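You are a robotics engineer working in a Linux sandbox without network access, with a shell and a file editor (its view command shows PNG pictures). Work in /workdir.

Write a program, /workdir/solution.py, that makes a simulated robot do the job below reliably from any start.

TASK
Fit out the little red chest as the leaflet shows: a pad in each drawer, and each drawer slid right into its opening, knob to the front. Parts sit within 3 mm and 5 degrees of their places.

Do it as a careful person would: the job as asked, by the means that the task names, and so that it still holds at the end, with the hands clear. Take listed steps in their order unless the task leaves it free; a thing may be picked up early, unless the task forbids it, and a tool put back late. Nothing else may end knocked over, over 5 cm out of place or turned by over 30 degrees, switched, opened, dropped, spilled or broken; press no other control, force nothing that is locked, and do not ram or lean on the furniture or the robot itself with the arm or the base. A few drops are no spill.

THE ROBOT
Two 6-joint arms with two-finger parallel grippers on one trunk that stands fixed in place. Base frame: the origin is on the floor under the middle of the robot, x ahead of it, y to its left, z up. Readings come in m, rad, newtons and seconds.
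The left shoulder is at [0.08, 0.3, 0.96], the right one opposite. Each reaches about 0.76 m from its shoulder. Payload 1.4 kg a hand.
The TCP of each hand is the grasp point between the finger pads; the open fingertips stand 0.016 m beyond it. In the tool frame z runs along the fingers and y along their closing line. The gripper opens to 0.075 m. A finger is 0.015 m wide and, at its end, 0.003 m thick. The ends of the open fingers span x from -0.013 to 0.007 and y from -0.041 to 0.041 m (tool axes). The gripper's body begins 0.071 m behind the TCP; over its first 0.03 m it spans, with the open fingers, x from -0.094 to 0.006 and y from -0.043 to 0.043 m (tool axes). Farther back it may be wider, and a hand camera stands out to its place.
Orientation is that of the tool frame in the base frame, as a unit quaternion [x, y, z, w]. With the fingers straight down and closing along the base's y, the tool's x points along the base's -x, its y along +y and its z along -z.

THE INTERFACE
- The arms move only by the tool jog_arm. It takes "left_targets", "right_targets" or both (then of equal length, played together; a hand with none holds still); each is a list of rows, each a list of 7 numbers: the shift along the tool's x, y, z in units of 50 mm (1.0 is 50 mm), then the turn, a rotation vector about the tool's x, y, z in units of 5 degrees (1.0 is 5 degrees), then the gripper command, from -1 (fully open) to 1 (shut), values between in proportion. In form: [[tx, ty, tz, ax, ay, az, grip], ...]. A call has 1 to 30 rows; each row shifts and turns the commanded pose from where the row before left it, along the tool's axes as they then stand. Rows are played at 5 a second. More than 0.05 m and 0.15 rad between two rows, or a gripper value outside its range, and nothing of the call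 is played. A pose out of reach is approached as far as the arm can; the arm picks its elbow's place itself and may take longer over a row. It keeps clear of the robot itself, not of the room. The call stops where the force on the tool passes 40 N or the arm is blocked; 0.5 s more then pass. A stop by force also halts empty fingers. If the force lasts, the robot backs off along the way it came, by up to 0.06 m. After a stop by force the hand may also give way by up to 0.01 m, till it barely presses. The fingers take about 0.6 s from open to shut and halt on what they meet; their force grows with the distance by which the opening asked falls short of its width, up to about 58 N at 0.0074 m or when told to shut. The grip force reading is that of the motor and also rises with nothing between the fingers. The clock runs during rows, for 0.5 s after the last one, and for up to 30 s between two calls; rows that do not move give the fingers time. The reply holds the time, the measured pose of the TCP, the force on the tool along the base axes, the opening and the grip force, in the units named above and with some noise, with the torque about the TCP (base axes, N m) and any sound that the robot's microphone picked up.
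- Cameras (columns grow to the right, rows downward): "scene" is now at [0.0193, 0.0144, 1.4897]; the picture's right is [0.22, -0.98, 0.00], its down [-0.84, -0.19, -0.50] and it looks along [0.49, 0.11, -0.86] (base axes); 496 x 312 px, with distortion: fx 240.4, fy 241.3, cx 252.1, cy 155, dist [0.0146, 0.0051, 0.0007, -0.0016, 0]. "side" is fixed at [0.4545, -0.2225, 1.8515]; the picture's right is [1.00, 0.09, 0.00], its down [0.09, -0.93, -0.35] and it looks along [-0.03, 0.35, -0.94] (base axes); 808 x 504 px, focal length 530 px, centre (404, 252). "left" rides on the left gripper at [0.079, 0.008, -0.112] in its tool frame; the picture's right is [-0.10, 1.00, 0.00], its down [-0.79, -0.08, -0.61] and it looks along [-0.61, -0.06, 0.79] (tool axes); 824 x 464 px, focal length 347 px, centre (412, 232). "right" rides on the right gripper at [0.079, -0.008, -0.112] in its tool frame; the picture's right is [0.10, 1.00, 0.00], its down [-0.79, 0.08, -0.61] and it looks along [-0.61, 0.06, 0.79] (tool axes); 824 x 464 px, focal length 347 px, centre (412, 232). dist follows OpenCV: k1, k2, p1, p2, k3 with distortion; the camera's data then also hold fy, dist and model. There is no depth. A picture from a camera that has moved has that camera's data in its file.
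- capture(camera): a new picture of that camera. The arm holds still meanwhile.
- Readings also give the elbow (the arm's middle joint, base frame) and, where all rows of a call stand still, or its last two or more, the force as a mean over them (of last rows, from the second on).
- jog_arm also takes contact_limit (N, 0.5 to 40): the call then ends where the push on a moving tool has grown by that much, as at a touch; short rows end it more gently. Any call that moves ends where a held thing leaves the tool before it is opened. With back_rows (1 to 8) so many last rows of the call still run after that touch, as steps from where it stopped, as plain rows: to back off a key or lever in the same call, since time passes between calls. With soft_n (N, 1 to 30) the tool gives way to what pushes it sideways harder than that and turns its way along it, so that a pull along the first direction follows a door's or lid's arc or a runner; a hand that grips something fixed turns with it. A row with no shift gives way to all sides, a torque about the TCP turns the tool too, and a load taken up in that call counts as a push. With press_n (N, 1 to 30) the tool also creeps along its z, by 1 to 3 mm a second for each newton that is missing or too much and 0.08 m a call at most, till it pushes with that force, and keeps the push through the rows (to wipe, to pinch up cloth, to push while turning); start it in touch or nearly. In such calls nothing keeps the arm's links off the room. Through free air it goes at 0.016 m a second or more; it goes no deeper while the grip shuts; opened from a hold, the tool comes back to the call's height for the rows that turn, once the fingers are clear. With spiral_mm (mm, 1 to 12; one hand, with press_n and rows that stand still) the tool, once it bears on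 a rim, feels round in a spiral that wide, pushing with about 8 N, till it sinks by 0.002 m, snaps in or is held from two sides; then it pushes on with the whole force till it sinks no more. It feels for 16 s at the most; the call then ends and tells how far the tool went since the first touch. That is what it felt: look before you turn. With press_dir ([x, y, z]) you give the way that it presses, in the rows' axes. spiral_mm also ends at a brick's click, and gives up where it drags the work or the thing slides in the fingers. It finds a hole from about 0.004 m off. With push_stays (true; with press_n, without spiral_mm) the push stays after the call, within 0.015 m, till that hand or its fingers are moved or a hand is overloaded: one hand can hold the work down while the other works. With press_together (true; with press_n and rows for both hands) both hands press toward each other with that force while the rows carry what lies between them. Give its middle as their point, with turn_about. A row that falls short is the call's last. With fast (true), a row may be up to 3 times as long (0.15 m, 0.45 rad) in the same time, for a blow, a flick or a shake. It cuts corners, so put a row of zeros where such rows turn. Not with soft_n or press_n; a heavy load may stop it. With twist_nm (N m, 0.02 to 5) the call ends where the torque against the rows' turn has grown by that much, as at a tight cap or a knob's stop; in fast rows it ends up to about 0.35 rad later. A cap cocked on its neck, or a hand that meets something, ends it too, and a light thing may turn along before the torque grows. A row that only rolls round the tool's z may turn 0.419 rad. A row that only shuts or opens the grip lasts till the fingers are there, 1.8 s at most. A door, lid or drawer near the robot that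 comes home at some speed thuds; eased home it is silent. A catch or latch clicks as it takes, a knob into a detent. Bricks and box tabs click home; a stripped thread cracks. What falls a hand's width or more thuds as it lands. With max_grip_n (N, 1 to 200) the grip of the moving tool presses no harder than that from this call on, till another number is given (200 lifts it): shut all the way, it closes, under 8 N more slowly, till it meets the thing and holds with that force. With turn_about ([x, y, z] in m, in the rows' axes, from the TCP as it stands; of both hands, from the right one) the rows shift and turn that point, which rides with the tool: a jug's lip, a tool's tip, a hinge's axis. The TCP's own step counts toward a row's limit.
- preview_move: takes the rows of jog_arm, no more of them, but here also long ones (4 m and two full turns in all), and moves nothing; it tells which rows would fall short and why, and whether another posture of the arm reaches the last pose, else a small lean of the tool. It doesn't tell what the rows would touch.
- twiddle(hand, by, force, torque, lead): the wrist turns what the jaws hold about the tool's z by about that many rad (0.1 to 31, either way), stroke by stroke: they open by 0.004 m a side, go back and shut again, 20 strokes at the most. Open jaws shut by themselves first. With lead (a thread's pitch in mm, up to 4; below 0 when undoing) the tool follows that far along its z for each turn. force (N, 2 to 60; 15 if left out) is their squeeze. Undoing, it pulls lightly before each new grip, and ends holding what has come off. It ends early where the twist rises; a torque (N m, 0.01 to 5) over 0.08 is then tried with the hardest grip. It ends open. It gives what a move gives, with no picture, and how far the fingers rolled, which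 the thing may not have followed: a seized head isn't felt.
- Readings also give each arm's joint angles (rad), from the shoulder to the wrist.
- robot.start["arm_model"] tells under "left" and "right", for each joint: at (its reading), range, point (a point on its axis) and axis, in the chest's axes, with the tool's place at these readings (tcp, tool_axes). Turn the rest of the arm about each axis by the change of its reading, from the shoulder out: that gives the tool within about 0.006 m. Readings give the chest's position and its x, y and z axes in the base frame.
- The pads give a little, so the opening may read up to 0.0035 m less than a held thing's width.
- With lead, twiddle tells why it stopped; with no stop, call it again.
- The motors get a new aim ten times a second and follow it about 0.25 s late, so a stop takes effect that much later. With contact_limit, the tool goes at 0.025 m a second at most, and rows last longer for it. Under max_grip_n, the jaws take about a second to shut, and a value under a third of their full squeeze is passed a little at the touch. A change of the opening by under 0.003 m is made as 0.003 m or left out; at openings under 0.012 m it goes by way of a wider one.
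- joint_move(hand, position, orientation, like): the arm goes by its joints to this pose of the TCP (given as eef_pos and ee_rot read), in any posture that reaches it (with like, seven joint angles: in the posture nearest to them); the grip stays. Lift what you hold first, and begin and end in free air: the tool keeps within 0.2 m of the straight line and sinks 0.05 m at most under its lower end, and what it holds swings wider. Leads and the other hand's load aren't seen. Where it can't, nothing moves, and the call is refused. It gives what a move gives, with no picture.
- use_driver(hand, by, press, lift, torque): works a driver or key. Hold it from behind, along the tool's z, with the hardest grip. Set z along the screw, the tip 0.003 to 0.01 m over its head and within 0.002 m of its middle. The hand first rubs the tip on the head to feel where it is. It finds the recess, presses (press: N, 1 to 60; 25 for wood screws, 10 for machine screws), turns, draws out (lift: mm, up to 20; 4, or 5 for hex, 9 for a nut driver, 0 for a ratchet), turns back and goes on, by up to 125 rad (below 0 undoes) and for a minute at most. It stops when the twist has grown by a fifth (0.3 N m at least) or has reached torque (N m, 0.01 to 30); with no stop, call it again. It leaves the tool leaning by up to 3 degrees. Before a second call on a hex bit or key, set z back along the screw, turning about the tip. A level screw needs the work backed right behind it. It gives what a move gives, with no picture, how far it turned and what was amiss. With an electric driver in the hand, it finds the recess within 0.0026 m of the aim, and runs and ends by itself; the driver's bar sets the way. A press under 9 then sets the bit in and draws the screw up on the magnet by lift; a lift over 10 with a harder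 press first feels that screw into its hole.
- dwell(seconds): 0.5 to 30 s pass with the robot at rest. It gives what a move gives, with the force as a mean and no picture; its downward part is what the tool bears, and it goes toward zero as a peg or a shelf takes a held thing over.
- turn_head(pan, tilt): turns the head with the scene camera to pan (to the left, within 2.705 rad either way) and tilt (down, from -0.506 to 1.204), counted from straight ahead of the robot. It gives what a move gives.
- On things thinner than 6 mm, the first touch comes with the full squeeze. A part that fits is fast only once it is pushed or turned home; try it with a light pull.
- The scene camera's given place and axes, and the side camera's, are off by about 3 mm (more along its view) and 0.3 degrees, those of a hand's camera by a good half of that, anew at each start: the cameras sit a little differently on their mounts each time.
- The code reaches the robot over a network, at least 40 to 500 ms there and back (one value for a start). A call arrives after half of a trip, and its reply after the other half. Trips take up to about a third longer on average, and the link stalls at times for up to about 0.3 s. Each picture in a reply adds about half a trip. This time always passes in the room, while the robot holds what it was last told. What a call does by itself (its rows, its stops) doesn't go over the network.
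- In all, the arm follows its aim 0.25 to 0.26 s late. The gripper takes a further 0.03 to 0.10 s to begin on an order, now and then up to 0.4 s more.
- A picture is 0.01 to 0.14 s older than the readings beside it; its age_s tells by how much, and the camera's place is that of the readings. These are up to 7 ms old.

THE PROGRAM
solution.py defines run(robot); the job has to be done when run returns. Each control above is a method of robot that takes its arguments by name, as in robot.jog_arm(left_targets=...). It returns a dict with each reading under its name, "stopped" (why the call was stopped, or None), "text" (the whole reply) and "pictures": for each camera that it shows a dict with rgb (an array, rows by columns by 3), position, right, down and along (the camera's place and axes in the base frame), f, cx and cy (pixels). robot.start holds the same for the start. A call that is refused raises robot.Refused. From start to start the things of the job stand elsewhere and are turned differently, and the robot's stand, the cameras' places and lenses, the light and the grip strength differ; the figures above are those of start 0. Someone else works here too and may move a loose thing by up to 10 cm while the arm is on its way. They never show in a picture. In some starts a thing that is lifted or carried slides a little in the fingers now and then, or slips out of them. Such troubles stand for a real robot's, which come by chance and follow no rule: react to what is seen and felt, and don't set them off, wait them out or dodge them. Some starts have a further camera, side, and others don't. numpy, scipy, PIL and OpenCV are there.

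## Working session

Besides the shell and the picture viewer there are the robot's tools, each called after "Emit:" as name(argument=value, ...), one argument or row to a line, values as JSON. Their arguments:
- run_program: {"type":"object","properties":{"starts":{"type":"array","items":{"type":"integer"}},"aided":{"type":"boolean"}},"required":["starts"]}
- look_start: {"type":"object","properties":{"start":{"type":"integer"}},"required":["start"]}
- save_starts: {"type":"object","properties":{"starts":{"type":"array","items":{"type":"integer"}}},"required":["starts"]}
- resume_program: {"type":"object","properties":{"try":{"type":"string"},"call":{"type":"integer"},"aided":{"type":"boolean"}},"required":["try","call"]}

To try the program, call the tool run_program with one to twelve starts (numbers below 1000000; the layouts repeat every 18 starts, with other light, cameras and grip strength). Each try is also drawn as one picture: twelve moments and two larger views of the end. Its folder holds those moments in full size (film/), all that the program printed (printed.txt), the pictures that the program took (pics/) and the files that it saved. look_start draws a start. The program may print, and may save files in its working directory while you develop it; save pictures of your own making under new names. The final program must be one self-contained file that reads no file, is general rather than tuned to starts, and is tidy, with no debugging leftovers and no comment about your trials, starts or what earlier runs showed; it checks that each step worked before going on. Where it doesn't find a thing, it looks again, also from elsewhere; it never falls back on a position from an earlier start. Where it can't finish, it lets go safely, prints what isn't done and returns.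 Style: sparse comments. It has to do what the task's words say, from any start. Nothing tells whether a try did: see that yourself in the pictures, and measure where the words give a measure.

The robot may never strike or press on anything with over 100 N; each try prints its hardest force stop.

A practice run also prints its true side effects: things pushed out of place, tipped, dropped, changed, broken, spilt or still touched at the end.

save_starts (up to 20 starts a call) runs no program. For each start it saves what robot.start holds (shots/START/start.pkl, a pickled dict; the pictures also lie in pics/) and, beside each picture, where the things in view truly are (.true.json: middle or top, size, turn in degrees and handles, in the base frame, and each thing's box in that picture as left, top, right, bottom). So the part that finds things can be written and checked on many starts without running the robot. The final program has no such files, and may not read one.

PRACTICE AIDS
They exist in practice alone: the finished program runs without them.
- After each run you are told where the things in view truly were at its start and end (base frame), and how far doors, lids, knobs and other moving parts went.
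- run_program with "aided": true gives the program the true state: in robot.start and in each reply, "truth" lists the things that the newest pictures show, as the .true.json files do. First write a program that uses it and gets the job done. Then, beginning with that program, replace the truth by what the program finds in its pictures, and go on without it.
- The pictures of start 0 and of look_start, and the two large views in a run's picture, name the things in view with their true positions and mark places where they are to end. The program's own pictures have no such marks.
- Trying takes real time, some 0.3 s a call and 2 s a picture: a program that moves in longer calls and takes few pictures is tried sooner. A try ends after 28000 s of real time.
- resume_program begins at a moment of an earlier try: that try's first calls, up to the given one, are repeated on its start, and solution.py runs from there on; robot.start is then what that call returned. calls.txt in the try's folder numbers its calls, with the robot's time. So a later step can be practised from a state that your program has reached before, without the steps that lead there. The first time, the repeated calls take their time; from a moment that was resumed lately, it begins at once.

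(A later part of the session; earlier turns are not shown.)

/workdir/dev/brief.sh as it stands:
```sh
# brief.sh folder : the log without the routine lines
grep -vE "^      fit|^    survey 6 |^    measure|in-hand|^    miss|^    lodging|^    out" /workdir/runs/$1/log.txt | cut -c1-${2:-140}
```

Emit:
run_program(
  starts=[108,111,112,113,115,118,120,125,110,124,123,122],
  aided=true,
)

```text
start 108: the program ran to its end; ended at 1301 s after 649 calls; force stops 0; side effects: none; picture: runs/025_start108/film.png
truly, at the start (base frame, m): drawer chest case middle [0.367, 0.091, 0.785], turned 116.0 degrees; card drawer middle [0.541, -0.147, 0.755], turned -27.0 degrees; brooch pad middle [0.445, 0.388, 0.751], turned -74.0 degrees; card drawer middle [0.435, 0.227, 0.755], turned -39.0 degrees; brooch pad middle [0.686, -0.018, 0.751], turned -12.0 degrees; card drawer middle [0.498, -0.015, 0.755], turned -42.0 degrees; ring pad middle [0.408, 0.479, 0.751], turned -33.0 degrees; card drawer middle [0.223, 0.267, 0.755], turned -82.0 degrees; ring pad middle [0.61, 0.102, 0.751], turned -67.0 degrees; leaflet middle [0.69, 0.389, 0.873], turned -44.0 degrees
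truly, at the end (base frame, m): drawer chest case middle [0.311, 0.139, 0.785], turned -174.0 degrees; card drawer middle [0.34, 0.151, 0.775], turned -174.0 degrees; brooch pad middle [0.28, 0.138, 0.774], turned 4.0 degrees; card drawer middle [0.28, 0.145, 0.775], turned -175.0 degrees; brooch pad middle [0.34, 0.144, 0.774], turned -174.0 degrees; card drawer middle [0.341, 0.151, 0.81], turned -174.0 degrees; ring pad middle [0.281, 0.137, 0.809], turned -174.0 degrees; card drawer middle [0.28, 0.145, 0.81], turned -174.0 degrees; ring pad middle [0.342, 0.143, 0.809], turned -174.0 degrees
Looking again: the chest part has moved
Each drawer has its pad and is home

start 111: the program ran to its end; ended at 1349 s after 618 calls; force stops 0; side effects: none; picture: runs/025_start111/film.png
truly, at the start (base frame, m): drawer chest case middle [0.41, 0.051, 0.785], turned 66.0 degrees; card drawer middle [0.24, -0.207, 0.755], turned -139.0 degrees; brooch pad middle [0.575, -0.03, 0.751], turned -165.0 degrees; card drawer middle [0.574, 0.116, 0.755], turned -119.0 degrees; brooch pad middle [0.38, -0.285, 0.751], turned -1.0 degrees; card drawer middle [0.309, -0.049, 0.755], turned -141.0 degrees; ring pad middle [0.721, 0.154, 0.751], turned 88.0 degrees; card drawer middle [0.599, 0.26, 0.755], turned -153.0 degrees; ring pad middle [0.436, -0.122, 0.751], turned -168.0 degrees; movement cover middle [0.166, -0.378, 0.756], turned -45.0 degrees; parts rest middle [0.184, -0.396, 0.747], turned -45.0 degrees; wing knob middle [0.216, -0.428, 0.759], turned -135.0 degrees; long divider middle [0.117, -0.456, 0.761], turned -45.0 degrees; leaflet middle [0.672, -0.27, 0.873], turned -124.0 degrees
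truly, at the end (base frame, m): drawer chest case middle [0.456, 0.039, 0.785], turned 6.0 degrees; card drawer middle [0.427, 0.027, 0.775], turned 6.0 degrees; brooch pad middle [0.487, 0.04, 0.774], turned -174.0 degrees; card drawer middle [0.488, 0.033, 0.775], turned 6.0 degrees; brooch pad middle [0.426, 0.035, 0.774], turned 6.0 degrees; card drawer middle [0.426, 0.027, 0.81], turned 6.0 degrees; ring pad middle [0.486, 0.041, 0.809], turned -174.0 degrees; card drawer middle [0.487, 0.033, 0.81], turned 6.0 degrees; ring pad middle [0.426, 0.034, 0.809], turned -174.0 degrees; long divider middle [0.117, -0.456, 0.761], turned -45.0 degrees; short divider middle [0.085, -0.488, 0.761], turned -45.0 degrees; short divider middle [0.053, -0.52, 0.761], turned -45.0 degrees; divider rack middle [0.085, -0.488, 0.748], turned -135.0 degrees; wing knob middle [0.216, -0.428, 0.759], turned -135.0 degrees; movement cover middle [0.166, -0.378, 0.756], turned -45.0 degrees; parts rest middle [0.184, -0.396, 0.747], turned -45.0 degrees
Each drawer has its pad and is home

start 112: the program ran to its end; ended at 468 s after 238 calls; force stops 0; side effects: none; picture: runs/025_start112/film.png
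truly, at the start (base frame, m): drawer chest case middle [0.456, 0.033, 0.785], turned 66.0 degrees; card drawer middle [0.207, -0.177, 0.755], turned 36.0 degrees; brooch pad middle [0.648, 0.056, 0.751], turned -155.0 degrees; card drawer middle [0.515, 0.17, 0.755], turned -143.0 degrees; brooch pad middle [0.373, -0.305, 0.751], turned -137.0 degrees; card drawer middle [0.315, -0.083, 0.755], turned -141.0 degrees; ring pad middle [0.725, 0.182, 0.751], turned -115.0 degrees; card drawer middle [0.606, 0.237, 0.755], turned 35.0 degrees; ring pad middle [0.395, -0.182, 0.751], turned -111.0 degrees; movement cover middle [0.166, -0.378, 0.756], turned -45.0 degrees; parts rest middle [0.184, -0.396, 0.747], turned -45.0 degrees; wing knob middle [0.216, -0.428, 0.759], turned -135.0 degrees; long divider middle [0.117, -0.456, 0.761], turned -45.0 degrees; leaflet middle [0.708, -0.247, 0.873], turned -129.0 degrees
truly, at the end (base frame, m): drawer chest case middle [0.418, 0.023, 0.785], turned 20.0 degrees; card drawer middle [0.512, -0.121, 0.755], turned -60.0 degrees; brooch pad middle [0.639, 0.042, 0.751], turned -139.0 degrees; card drawer middle [0.276, -0.286, 0.755], turned -168.0 degrees; brooch pad middle [0.519, -0.117, 0.754], turned -60.0 degrees; card drawer middle [0.315, -0.083, 0.755], turned -141.0 degrees; ring pad middle [0.691, 0.142, 0.751], turned -121.0 degrees; card drawer middle [0.606, 0.237, 0.755], turned 35.0 degrees; ring pad middle [0.395, -0.182, 0.751], turned -111.0 degrees; long divider middle [0.117, -0.456, 0.761], turned -45.0 degrees; short divider middle [0.085, -0.488, 0.761], turned -45.0 degrees; short divider middle [0.053, -0.52, 0.761], turned -45.0 degrees; divider rack middle [0.085, -0.488, 0.748], turned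 -135.0 degrees; wing knob middle [0.216, -0.428, 0.759], turned -135.0 degrees; movement cover middle [0.166, -0.378, 0.756], turned -45.0 degrees; parts rest middle [0.184, -0.396, 0.747], turned -45.0 degrees
Looking again: out of the right arm's reach
Looking again: no way to handle the yellow part
Looking again: no way to handle the yellow part
Looking again: no way to handle the yellow part
Looking again: no way to handle the yellow part
Looking again: no way to handle the yellow part
Looking again: no way to handle the yellow part
Looking again: no way to handle the yellow part
Looking again: no way to handle the yellow part
Looking again: no way to handle the yellow part
Looking again: no way to handle the yellow part
Looking again: no way to handle the yellow part
Looking again: no way to handle the yellow part
Looking again: no way to handle the yellow part
Looking again: no way to handle the yellow part
Looking again: no way to handle the yellow part
Looking again: no way to handle the yellow part
Looking again: no way to handle the yellow part
Looking again: no way to handle the yellow part
Looking again: no way to handle the yellow part
Looking again: no way to handle the yellow part
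Not done: the teal drawer isn't home in its opening; no pad is seated in the yellow drawer; the yellow drawer isn't home in its opening; no pad is seated in the pink drawer; the pink drawer isn't home in its opening; no pad is seated in the purple drawer; the purple drawer isn't home in its opening

start 113: the program ran to its end; ended at 841 s after 366 calls; force stops 0; side effects: none; picture: runs/025_start113/film.png
truly, at the start (base frame, m): drawer chest case middle [0.436, 0.078, 0.785], turned 71.0 degrees; card drawer middle [0.257, -0.256, 0.755], turned -39.0 degrees; brooch pad middle [0.629, -0.04, 0.751], turned -109.0 degrees; card drawer middle [0.586, 0.133, 0.755], turned -110.0 degrees; brooch pad middle [0.501, -0.309, 0.751], turned -133.0 degrees; card drawer middle [0.307, -0.105, 0.755], turned -169.0 degrees; ring pad middle [0.712, 0.014, 0.751], turned -154.0 degrees; card drawer middle [0.655, 0.213, 0.755], turned -152.0 degrees; ring pad middle [0.521, -0.146, 0.751], turned -79.0 degrees; movement cover middle [0.166, -0.378, 0.756], turned -45.0 degrees; parts rest middle [0.184, -0.396, 0.747], turned -45.0 degrees; wing knob middle [0.216, -0.428, 0.759], turned -135.0 degrees
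truly, at the end (base frame, m): drawer chest case middle [0.403, 0.019, 0.785], turned 20.0 degrees; card drawer middle [0.397, -0.185, 0.785], turned -50.0 degrees; brooch pad middle [0.629, -0.083, 0.751], turned -86.0 degrees; card drawer middle [0.407, -0.188, 0.755], turned 86.0 degrees; brooch pad middle [0.402, -0.18, 0.784], turned -50.0 degrees; card drawer middle [0.28, -0.105, 0.755], turned 177.0 degrees; ring pad middle [0.606, 0.121, 0.751], turned -131.0 degrees; card drawer middle [0.655, 0.213, 0.755], turned -152.0 degrees; ring pad middle [0.521, -0.146, 0.751], turned -79.0 degrees; short divider middle [0.085, -0.488, 0.761], turned -45.0 degrees; long divider middle [0.117, -0.456, 0.761], turned -45.0 degrees; short divider middle [0.053, -0.52, 0.761], turned -45.0 degrees; divider rack middle [0.085, -0.488, 0.748], turned -135.0 degrees; wing knob middle [0.216, -0.428, 0.759], turned -135.0 degrees; movement cover middle [0.166, -0.378, 0.756], turned -45.0 degrees; parts rest middle [0.184, -0.396, 0.747], turned -45.0 degrees
Looking again: no way to lift the yellow part
Looking again: the yellow part isn't where it was
Looking again: no way to lift the yellow part
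Looking again: the right arm was stopped: it fell short
Looking again: the parts block each other
Looking again: the parts block each other
Looking again: the parts block each other
Looking again: the parts block each other
Looking again: the parts block each other
Looking again: the parts block each other
Looking again: the parts block each other
Looking again: the parts block each other
Looking again: the parts block each other
Looking again: the parts block each other
Looking again: the parts block each other
Looking again: the parts block each other
Looking again: the parts block each other
Looking again: the parts block each other
Looking again: the parts block each other
Looking again: the parts block each other
Looking again: the parts block each other
Not done: the teal drawer isn't home in its opening; no pad is seated in the yellow drawer; the yellow drawer isn't home in its opening; no pad is seated in the pink drawer; the pink drawer isn't home in its opening; no pad is seated in the purple drawer; the purple drawer isn't home in its opening

start 115: the program ran to its end; ended at 1287 s after 577 calls; force stops 0; side effects: none; picture: runs/025_start115/film.png
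truly, at the start (base frame, m): drawer chest case middle [0.507, -0.064, 0.785], turned 93.0 degrees; card drawer middle [0.372, -0.304, 0.755], turned -91.0 degrees; brooch pad middle [0.55, 0.188, 0.751], turned -90.0 degrees; card drawer middle [0.335, 0.074, 0.755], turned -62.0 degrees; brooch pad middle [0.685, -0.311, 0.751], turned -78.0 degrees; card drawer middle [0.354, -0.179, 0.755], turned -133.0 degrees; ring pad middle [0.617, 0.277, 0.751], turned -87.0 degrees; card drawer middle [0.337, 0.25, 0.755], turned -89.0 degrees; ring pad middle [0.516, -0.199, 0.751], turned 69.0 degrees; movement cover middle [0.485, -0.5, 0.756], turned 0.0 degrees; parts rest middle [0.51, -0.5, 0.747], turned 0.0 degrees; long divider middle [0.505, -0.59, 0.761], turned 0.0 degrees; short divider middle [0.505, -0.635, 0.761], turned 0.0 degrees; wing knob middle [0.555, -0.5, 0.759], turned -90.0 degrees; divider rack middle [0.505, -0.635, 0.748], turned -90.0 degrees; short divider middle [0.505, -0.68, 0.761], turned 0.0 degrees
truly, at the end (base frame, m): drawer chest case middle [0.436, -0.045, 0.785], turned 157.0 degrees; card drawer middle [0.468, -0.048, 0.775], turned 157.0 degrees; brooch pad middle [0.409, -0.031, 0.774], turned 157.0 degrees; card drawer middle [0.412, -0.024, 0.775], turned 157.0 degrees; brooch pad middle [0.465, -0.055, 0.774], turned 157.0 degrees; card drawer middle [0.467, -0.048, 0.81], turned 157.0 degrees; ring pad middle [0.409, -0.031, 0.809], turned 156.0 degrees; card drawer middle [0.412, -0.024, 0.81], turned 156.0 degrees; ring pad middle [0.464, -0.055, 0.809], turned -23.0 degrees; movement cover middle [0.485, -0.5, 0.756], turned 0.0 degrees; long divider middle [0.505, -0.59, 0.761], turned 0.0 degrees; parts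 rest middle [0.51, -0.5, 0.747], turned 0.0 degrees; short divider middle [0.505, -0.635, 0.761], turned 0.0 degrees
Each drawer has its pad and is home

start 118: the program ran to its end; ended at 1373 s after 658 calls; force stops 0; side effects: none; picture: runs/025_start118/film.png
truly, at the start (base frame, m): drawer chest case middle [0.506, -0.088, 0.785], turned 61.0 degrees; card drawer middle [0.295, -0.412, 0.755], turned -95.0 degrees; brooch pad middle [0.482, 0.037, 0.751], turned -82.0 degrees; card drawer middle [0.22, -0.084, 0.755], turned -7.0 degrees; brooch pad middle [0.52, -0.384, 0.751], turned -78.0 degrees; card drawer middle [0.299, -0.233, 0.755], turned 132.0 degrees; ring pad middle [0.483, 0.153, 0.751], turned -96.0 degrees; card drawer middle [0.303, 0.068, 0.755], turned -56.0 degrees; ring pad middle [0.463, -0.276, 0.751], turned -59.0 degrees; leaflet middle [0.703, -0.167, 0.873], turned -91.0 degrees; movement cover middle [0.385, -0.6, 0.756], turned 0.0 degrees
truly, at the end (base frame, m): drawer chest case middle [0.454, -0.053, 0.785], turned 15.0 degrees; card drawer middle [0.426, -0.07, 0.775], turned 15.0 degrees; brooch pad middle [0.484, -0.048, 0.774], turned -165.0 degrees; card drawer middle [0.486, -0.055, 0.775], turned 15.0 degrees; brooch pad middle [0.425, -0.062, 0.774], turned 15.0 degrees; card drawer middle [0.426, -0.07, 0.81], turned 15.0 degrees; ring pad middle [0.483, -0.047, 0.809], turned 15.0 degrees; card drawer middle [0.485, -0.054, 0.81], turned 15.0 degrees; ring pad middle [0.424, -0.063, 0.809], turned -165.0 degrees; movement cover middle [0.385, -0.6, 0.756], turned 0.0 degrees; parts rest middle [0.41, -0.6, 0.747], turned 0.0 degrees; long divider middle [0.405, -0.69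, 0.761], turned 0.0 degrees; wing knob middle [0.455, -0.6, 0.759], turned -90.0 degrees; short divider middle [0.405, -0.735, 0.761], turned 0.0 degrees; divider rack middle [0.405, -0.735, 0.748], turned -90.0 degrees; short divider middle [0.405, -0.78, 0.761], turned 0.0 degrees
Looking again: the yellow drawer missed its opening
Looking again: out of the left arm's reach
Looking again: the purple drawer's pad isn't seated
Each drawer has its pad and is home

start 120: the program ran to its end; ended at 1274 s after 566 calls; force stops 1, the hardest at 40 N; side effects: none; picture: runs/025_start120/film.png
truly, at the start (base frame, m): drawer chest case middle [0.4, 0.041, 0.785], turned -53.0 degrees; card drawer middle [0.208, -0.135, 0.755], turned -138.0 degrees; brooch pad middle [0.629, -0.043, 0.751], turned 147.0 degrees; card drawer middle [0.524, 0.098, 0.755], turned -168.0 degrees; brooch pad middle [0.328, -0.222, 0.751], turned -70.0 degrees; card drawer middle [0.516, -0.123, 0.755], turned -141.0 degrees; ring pad middle [0.742, 0.042, 0.751], turned -119.0 degrees; card drawer middle [0.65, 0.219, 0.755], turned -163.0 degrees; ring pad middle [0.379, -0.118, 0.751], turned -149.0 degrees; movement cover middle [0.166, -0.378, 0.756], turned -45.0 degrees; parts rest middle [0.184, -0.396, 0.747], turned -45.0 degrees; wing knob middle [0.216, -0.428, 0.759], turned -135.0 degrees; long divider middle [0.117, -0.456, 0.761], turned -45.0 degrees
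truly, at the end (base frame, m): drawer chest case middle [0.515, 0.052, 0.785], turned -55.0 degrees; card drawer middle [0.49, 0.071, 0.775], turned -55.0 degrees; brooch pad middle [0.531, 0.026, 0.774], turned -55.0 degrees; card drawer middle [0.525, 0.022, 0.775], turned -55.0 degrees; brooch pad middle [0.496, 0.076, 0.774], turned -55.0 degrees; card drawer middle [0.49, 0.071, 0.81], turned -55.0 degrees; ring pad middle [0.532, 0.026, 0.809], turned -55.0 degrees; card drawer middle [0.525, 0.021, 0.81], turned -55.0 degrees; ring pad middle [0.496, 0.075, 0.809], turned 125.0 degrees; long divider middle [0.117, -0.456, 0.761], turned -45.0 degrees; short divider middle [0.085, -0.488, 0.761], turned -45.0 degrees; short divider middle [0.053, -0.52, 0.761], turned -45.0 degrees; wing knob middle [0.216, -0.428, 0.759], turned -135.0 degrees; divider rack middle [0.085, -0.488, 0.748], turned -135.0 degrees; movement cover middle [0.166, -0.378, 0.756], turned -45.0 degrees; parts rest middle [0.184, -0.396, 0.747], turned -45.0 degrees
Each drawer has its pad and is home

start 125: the program ran to its end; ended at 991 s after 452 calls; force stops 0; side effects: none; picture: runs/025_start125/film.png
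truly, at the start (base frame, m): drawer chest case middle [0.385, -0.261, 0.785], turned -80.0 degrees; card drawer middle [0.398, -0.568, 0.755], turned -85.0 degrees; brooch pad middle [0.529, -0.177, 0.751], turned -73.0 degrees; card drawer middle [0.364, -0.142, 0.755], turned -88.0 degrees; brooch pad middle [0.557, -0.553, 0.751], turned -96.0 degrees; card drawer middle [0.349, -0.419, 0.755], turned -73.0 degrees; ring pad middle [0.668, -0.026, 0.751], turned -91.0 degrees; card drawer middle [0.383, 0.032, 0.755], turned -110.0 degrees; ring pad middle [0.549, -0.366, 0.751], turned -61.0 degrees
truly, at the end (base frame, m): drawer chest case middle [0.441, -0.268, 0.785], turned -33.0 degrees; card drawer middle [0.41, -0.26, 0.775], turned -33.0 degrees; brooch pad middle [0.465, -0.286, 0.774], turned -33.0 degrees; card drawer middle [0.461, -0.293, 0.775], turned -33.0 degrees; brooch pad middle [0.413, -0.253, 0.774], turned -33.0 degrees; card drawer middle [0.41, -0.26, 0.81], turned -33.0 degrees; ring pad middle [0.466, -0.286, 0.809], turned -33.0 degrees; card drawer middle [0.462, -0.293, 0.81], turned -33.0 degrees; ring pad middle [0.415, -0.254, 0.809], turned -33.0 degrees
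Each drawer has its pad and is home

start 110: the program ran to its end; ended at 1061 s after 501 calls; force stops 0; side effects: none; picture: runs/025_start110/film.png
truly, at the start (base frame, m): drawer chest case middle [0.528, 0.085, 0.785], turned -23.0 degrees; card drawer middle [0.438, -0.277, 0.755], turned -83.0 degrees; brooch pad middle [0.533, 0.228, 0.751], turned -82.0 degrees; card drawer middle [0.376, 0.217, 0.755], turned -92.0 degrees; brooch pad middle [0.615, -0.274, 0.751], turned -90.0 degrees; card drawer middle [0.435, -0.107, 0.755], turned -66.0 degrees; ring pad middle [0.526, 0.332, 0.751], turned -97.0 degrees; card drawer middle [0.389, 0.299, 0.755], turned 97.0 degrees; ring pad middle [0.567, -0.177, 0.751], turned -88.0 degrees; movement cover middle [0.485, -0.45, 0.756], turned 0.0 degrees; long divider middle [0.505, -0.54, 0.761], turned 0.0 degrees; parts rest middle [0.51, -0.45, 0.747], turned 0.0 degrees; short divider middle [0.505, -0.585, 0.761], turned 0.0 degrees; wing knob middle [0.555, -0.45, 0.759], turned -90.0 degrees; divider rack middle [0.505, -0.585, 0.748], turned -90.0 degrees; short divider middle [0.505, -0.63, 0.761], turned 0.0 degrees
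truly, at the end (base frame, m): drawer chest case middle [0.533, 0.091, 0.785], turned -21.0 degrees; card drawer middle [0.5, 0.092, 0.775], turned -20.0 degrees; brooch pad middle [0.56, 0.077, 0.774], turned -20.0 degrees; card drawer middle [0.558, 0.071, 0.775], turned -20.0 degrees; brooch pad middle [0.503, 0.099, 0.774], turned -20.0 degrees; card drawer middle [0.501, 0.093, 0.81], turned -21.0 degrees; ring pad middle [0.56, 0.078, 0.809], turned 160.0 degrees; card drawer middle [0.558, 0.071, 0.81], turned -21.0 degrees; ring pad middle [0.503, 0.1, 0.809], turned -21.0 degrees; movement cover middle [0.485, -0.45, 0.756], turned 0.0 degrees; long divider middle [0.505, -0.54, 0.761], turned 0.0 degrees; short divider middle [0.505, -0.585, 0.761], turned 0.0 degrees; divider rack middle [0.505, -0.585, 0.748], turned -90.0 degrees; parts rest middle [0.51, -0.45, 0.747], turned 0.0 degrees; short divider middle [0.505, -0.63, 0.761], turned 0.0 degrees
Looking again: the right arm was stopped: injected drop
Looking again: the pink part has moved
Looking again: the right arm was stopped: injected drop
Looking again: the purple part isn't held as it should be
Looking again: the right arm was stopped: injected drop
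Each drawer has its pad and is home

start 124: the program ran to its end; ended at 985 s after 458 calls; force stops 0; side effects: none; picture: runs/025_start124/film.png
truly, at the start (base frame, m): drawer chest case middle [0.543, -0.002, 0.785], turned -79.0 degrees; card drawer middle [0.393, -0.301, 0.755], turned -61.0 degrees; brooch pad middle [0.496, 0.193, 0.751], turned 93.0 degrees; card drawer middle [0.285, 0.114, 0.755], turned -85.0 degrees; brooch pad middle [0.577, -0.312, 0.751], turned -81.0 degrees; card drawer middle [0.295, -0.104, 0.755], turned -84.0 degrees; ring pad middle [0.571, 0.272, 0.751], turned -85.0 degrees; card drawer middle [0.298, 0.198, 0.755], turned -83.0 degrees; ring pad middle [0.529, -0.144, 0.751], turned -87.0 degrees
truly, at the end (base frame, m): drawer chest case middle [0.548, 0.0, 0.785], turned -79.0 degrees; card drawer middle [0.533, 0.028, 0.775], turned -79.0 degrees; brooch pad middle [0.551, -0.031, 0.774], turned 101.0 degrees; card drawer middle [0.544, -0.032, 0.775], turned -79.0 degrees; brooch pad middle [0.54, 0.029, 0.774], turned -79.0 degrees; card drawer middle [0.533, 0.027, 0.81], turned -79.0 degrees; ring pad middle [0.552, -0.031, 0.809], turned -79.0 degrees; card drawer middle [0.544, -0.032, 0.81], turned -79.0 degrees; ring pad middle [0.541, 0.029, 0.809], turned -80.0 degrees; movement cover middle [0.435, -0.5, 0.756], turned 0.0 degrees; long divider middle [0.455, -0.59, 0.761], turned 0.0 degrees; parts rest middle [0.46, -0.5, 0.747], turned 0.0 degrees; short divider middle [0.455, -0.635, 0.761], turned 0.0 degrees; divider rack middle [0.455, -0.635, 0.748], turned -90.0 degrees; short divider middle [0.455, -0.68, 0.761], turned 0.0 degrees; wing knob middle [0.505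, -0.5, 0.759], turned -90.0 degrees
Looking again: the right arm was stopped: injected drop
Looking again: the left arm was stopped: injected drop
Each drawer has its pad and is home

start 123: the program ran to its end; ended at 1118 s after 588 calls; force stops 0; side effects: none; picture: runs/025_start123/film.png
truly, at the start (base frame, m): drawer chest case middle [0.532, 0.065, 0.785], turned -156.0 degrees; card drawer middle [0.445, -0.244, 0.755], turned -101.0 degrees; brooch pad middle [0.557, 0.201, 0.751], turned -79.0 degrees; card drawer middle [0.345, 0.124, 0.755], turned -125.0 degrees; brooch pad middle [0.579, -0.234, 0.751], turned -94.0 degrees; card drawer middle [0.352, -0.124, 0.755], turned -109.0 degrees; ring pad middle [0.55, 0.294, 0.751], turned -69.0 degrees; card drawer middle [0.391, 0.266, 0.755], turned 176.0 degrees; ring pad middle [0.502, -0.153, 0.751], turned -97.0 degrees
truly, at the end (base frame, m): drawer chest case middle [0.535, 0.062, 0.785], turned -158.0 degrees; card drawer middle [0.56, 0.082, 0.775], turned -158.0 degrees; brooch pad middle [0.506, 0.053, 0.774], turned -159.0 degrees; card drawer middle [0.503, 0.06, 0.775], turned -159.0 degrees; brooch pad middle [0.563, 0.076, 0.774], turned -158.0 degrees; card drawer middle [0.561, 0.082, 0.81], turned -158.0 degrees; ring pad middle [0.506, 0.053, 0.809], turned -159.0 degrees; card drawer middle [0.503, 0.06, 0.81], turned -159.0 degrees; ring pad middle [0.564, 0.075, 0.809], turned -158.0 degrees; movement cover middle [0.485, -0.45, 0.756], turned 0.0 degrees; long divider middle [0.505, -0.54, 0.761], turned 0.0 degrees; short divider middle [0.505, -0.585, 0.761], turned 0.0 degrees; parts rest middle [0.51, -0.45, 0.747], turned 0.0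 degrees; divider rack middle [0.505, -0.585, 0.748], turned -90.0 degrees; short divider middle [0.505, -0.63, 0.761], turned 0.0 degrees
Looking again: the left arm was stopped: injected drop
Looking again: the right arm was stopped: injected drop
Looking again: the left arm was stopped: injected drop
Looking again: the purple drawer's knob is at its other end
Each drawer has its pad and is home

start 122: the program ran to its end; ended at 995 s after 486 calls; force stops 0; side effects: none; picture: runs/025_start122/film.png
truly, at the start (base frame, m): drawer chest case middle [0.515, -0.066, 0.785], turned -1.0 degrees; card drawer middle [0.389, -0.372, 0.755], turned -30.0 degrees; brooch pad middle [0.549, 0.04, 0.751], turned -115.0 degrees; card drawer middle [0.358, 0.024, 0.755], turned -66.0 degrees; brooch pad middle [0.446, -0.244, 0.751], turned -86.0 degrees; card drawer middle [0.332, -0.124, 0.755], turned -110.0 degrees; ring pad middle [0.515, 0.14, 0.751], turned -93.0 degrees; card drawer middle [0.368, 0.17, 0.755], turned -43.0 degrees; ring pad middle [0.568, -0.173, 0.751], turned -80.0 degrees; movement cover middle [0.485, -0.55, 0.756], turned 0.0 degrees; parts rest middle [0.51, -0.55, 0.747], turned 0.0 degrees; wing knob middle [0.555, -0.55, 0.759], turned -90.0 degrees
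truly, at the end (base frame, m): drawer chest case middle [0.514, -0.06, 0.785], turned -4.0 degrees; card drawer middle [0.483, -0.068, 0.775], turned -3.0 degrees; brooch pad middle [0.544, -0.064, 0.774], turned -4.0 degrees; card drawer middle [0.543, -0.072, 0.775], turned -4.0 degrees; brooch pad middle [0.483, -0.061, 0.774], turned -3.0 degrees; card drawer middle [0.482, -0.068, 0.81], turned -3.0 degrees; ring pad middle [0.544, -0.064, 0.809], turned -4.0 degrees; card drawer middle [0.543, -0.072, 0.81], turned -4.0 degrees; ring pad middle [0.483, -0.061, 0.809], turned -3.0 degrees; movement cover middle [0.485, -0.55, 0.756], turned 0.0 degrees; parts rest middle [0.51, -0.55, 0.747], turned 0.0 degrees; long divider middle [0.505, -0.64, 0.761], turned 0.0 degrees
Looking again: the right arm was stopped: injected drop
Looking again: the pink part isn't where it was
Looking again: the left arm was stopped: stopped in row 25 (left hand): the held thing left the tool; the commanded pose is now the measured one
Looking again: the right arm was stopped: injected drop
Looking again: the right arm was stopped: injected drop
Each drawer has its pad and is home
```

```bash
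cd /workdir/dev; head -1 ../runs/025_start112/log.txt; bash brief.sh 025_start112 150 | head -42 | tail -38; echo ======; bash brief.sh 025_start113 200 | grep -v "^    survey.*z15)$" | head -50 | tail -38
```

```text
cwd /workdir/runs/025_start112 [[0.456, 0.033, 0.785]]
cwd /workdir/runs/025_start112 [[0.456, 0.033, 0.785]]
   6 find_front 
    contrast 0.07902682 24 20
  12 drag right teal (200,-161,-144)>(274,-172,-144)  lean 0.5
    survey 31 teal (274,-172,-144) > (264,-170,23) | drawer(263,-169,24 z15)
  31 pick right black (375,-305,43) g7
  41 fill right teal (264,-170,23)
  58 drag left black (652,55,23)>(624,66,23) pinch lean 0.7
    survey 79 black (624,66,23) > (624,65,29) | brooch(620,65,-149 z11)
  79 drag left cream (731,183,64)>(694,150,64) pinch lean 0.7
    survey 102 cream (694,150,64) > (698,141,58) | ring(691,142,-121 z11)
 102 pick left yellow (523,160,-142) g0
 112 put left (281,-297,-168)
    survey 127 yellow (280,-298,-168) > (277,-293,-170) | drawer(278,-293,-168 z15)
 127 push right (460,33,65) stroke 1 x1 hand 1 > (479,63,49)
 138 drag left black (624,65,29)>(638,43,39)  lean 0.5
 156 push left (481,64,49) stroke 7 x2 hand 33 > (423,26,17)
 172 pick right teal (262,-162,24) g0
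 182 slide right cell 0 side 0 (423,26,17)
   !! slide out of the right arm's reach
 187 set_down 
 190 put right (524,-117,-60)
end calls 238 clock 467.6 real 448
======
  64 pick left yellow (591,133,-108) g4
  77 put left (408,-79,-92)
  91 drag left cream (712,15,26)>(593,121,26) pinch lean 0.9
    survey 110 cream (593,121,26) > (608,123,47) | ring(606,121,-131 z11)
 110 push left (433,79,71) stroke 10 x1 hand 1 > (461,63,50)
 124 push left (459,62,50) stroke 7 x2 hand 33 > (401,23,18)
 139 drag right yellow (409,-80,-92)>(403,-240,-92)  lean 0.2
 164 seek yellow last (403,-240,-92)
    survey 167 yellow (403,-240,-92) > (405,-135,-96) | drawer(404,-147,-95 z31 t76)
 167 level yellow 404.8 -134.5 767.3 / 62.1 56.5 -80.5
 167 pick left pink (306,-113,-167) g4
 183 put left (277,-117,177)
 195 level yellow 404.8 -134.5 767.3 / 62.1 56.5 -80.5
   !! level no way to lift the yellow part
 203 seek yellow last (405,-135,-96)
    survey 220 yellow None > (390,195,-44) | 
 220 pick left teal (263,-249,-39) g8
 240 put left (309,-247,-26)
 258 seek yellow last (390,195,-44)
    survey 260 yellow (390,195,-44) > (303,148,-50) | 
 260 level yellow 303.2 147.6 782.9 / -45.2 5.3 -47.3
 260 pick left yellow (303,148,-50) g0
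   !! pick the yellow part isn't where it was
   !! level the yellow part isn't where it was
 274 seek yellow last (303,148,-50)
    survey 281 yellow None > (388,99,-74) | 
 282 level yellow 388.2 99.1 760.0 / 20.6 32.6 -71.1
   !! level no way to lift the yellow part
 294 seek yellow last (388,99,-74)
    survey 297 yellow None > (271,32,-46) | 
 297 pick right teal (306,-245,-26) g1
 309 slide right cell 0 side 1 (402,23,18)
      play 312 9 lag [ -8. -16. -34.] at [ 426. -128.  805.] q3 1.67
   !! slide the right arm was stopped: it fell short
      play 313 2 lag [ -8. -16. -33.] at [ 426. -128.  804.] q3 1.67
 314 set_down 
 317 put right (389,-188,-29)
      play 320 6 lag [-10.  -5. -23.] at [ 379. -216.  782.] q3 2.49
```

```bash
cd /workdir; wc -l src/*.py; ls runs | tail -30; cat dev/inject.json; cat dev/brief.sh
```

```text
   105 src/a_geometry.py
   111 src/b_shapes.py
   359 src/c_view.py
   254 src/d_arm.py
   156 src/e_world.py
   158 src/f_motions.py
   258 src/g_observer.py
   237 src/h_handler.py
   392 src/i_fitter.py
  2030 total
022_start4
022_start5
022_start6
022_start8
022_start9
023_start13
024_start0
024_start1
024_start10
024_start12
024_start14
024_start15
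024_start16
024_start2
024_start3
024_start4
024_start5
024_start7
025_start108
025_start110
025_start111
025_start112
025_start113
025_start115
025_start118
025_start120
025_start122
025_start123
025_start124
025_start125
[[0.528,0.085,3],[0.543,-0.002,3],[0.532,0.065,3],[0.515,-0.066,3]]
# brief.sh folder : the log without the routine lines
grep -vE "^      fit|^    survey 6 |^    measure|in-hand|^    miss|^    lodging|^    out" /workdir/runs/$1/log.txt | cut -c1-${2:-140}
```

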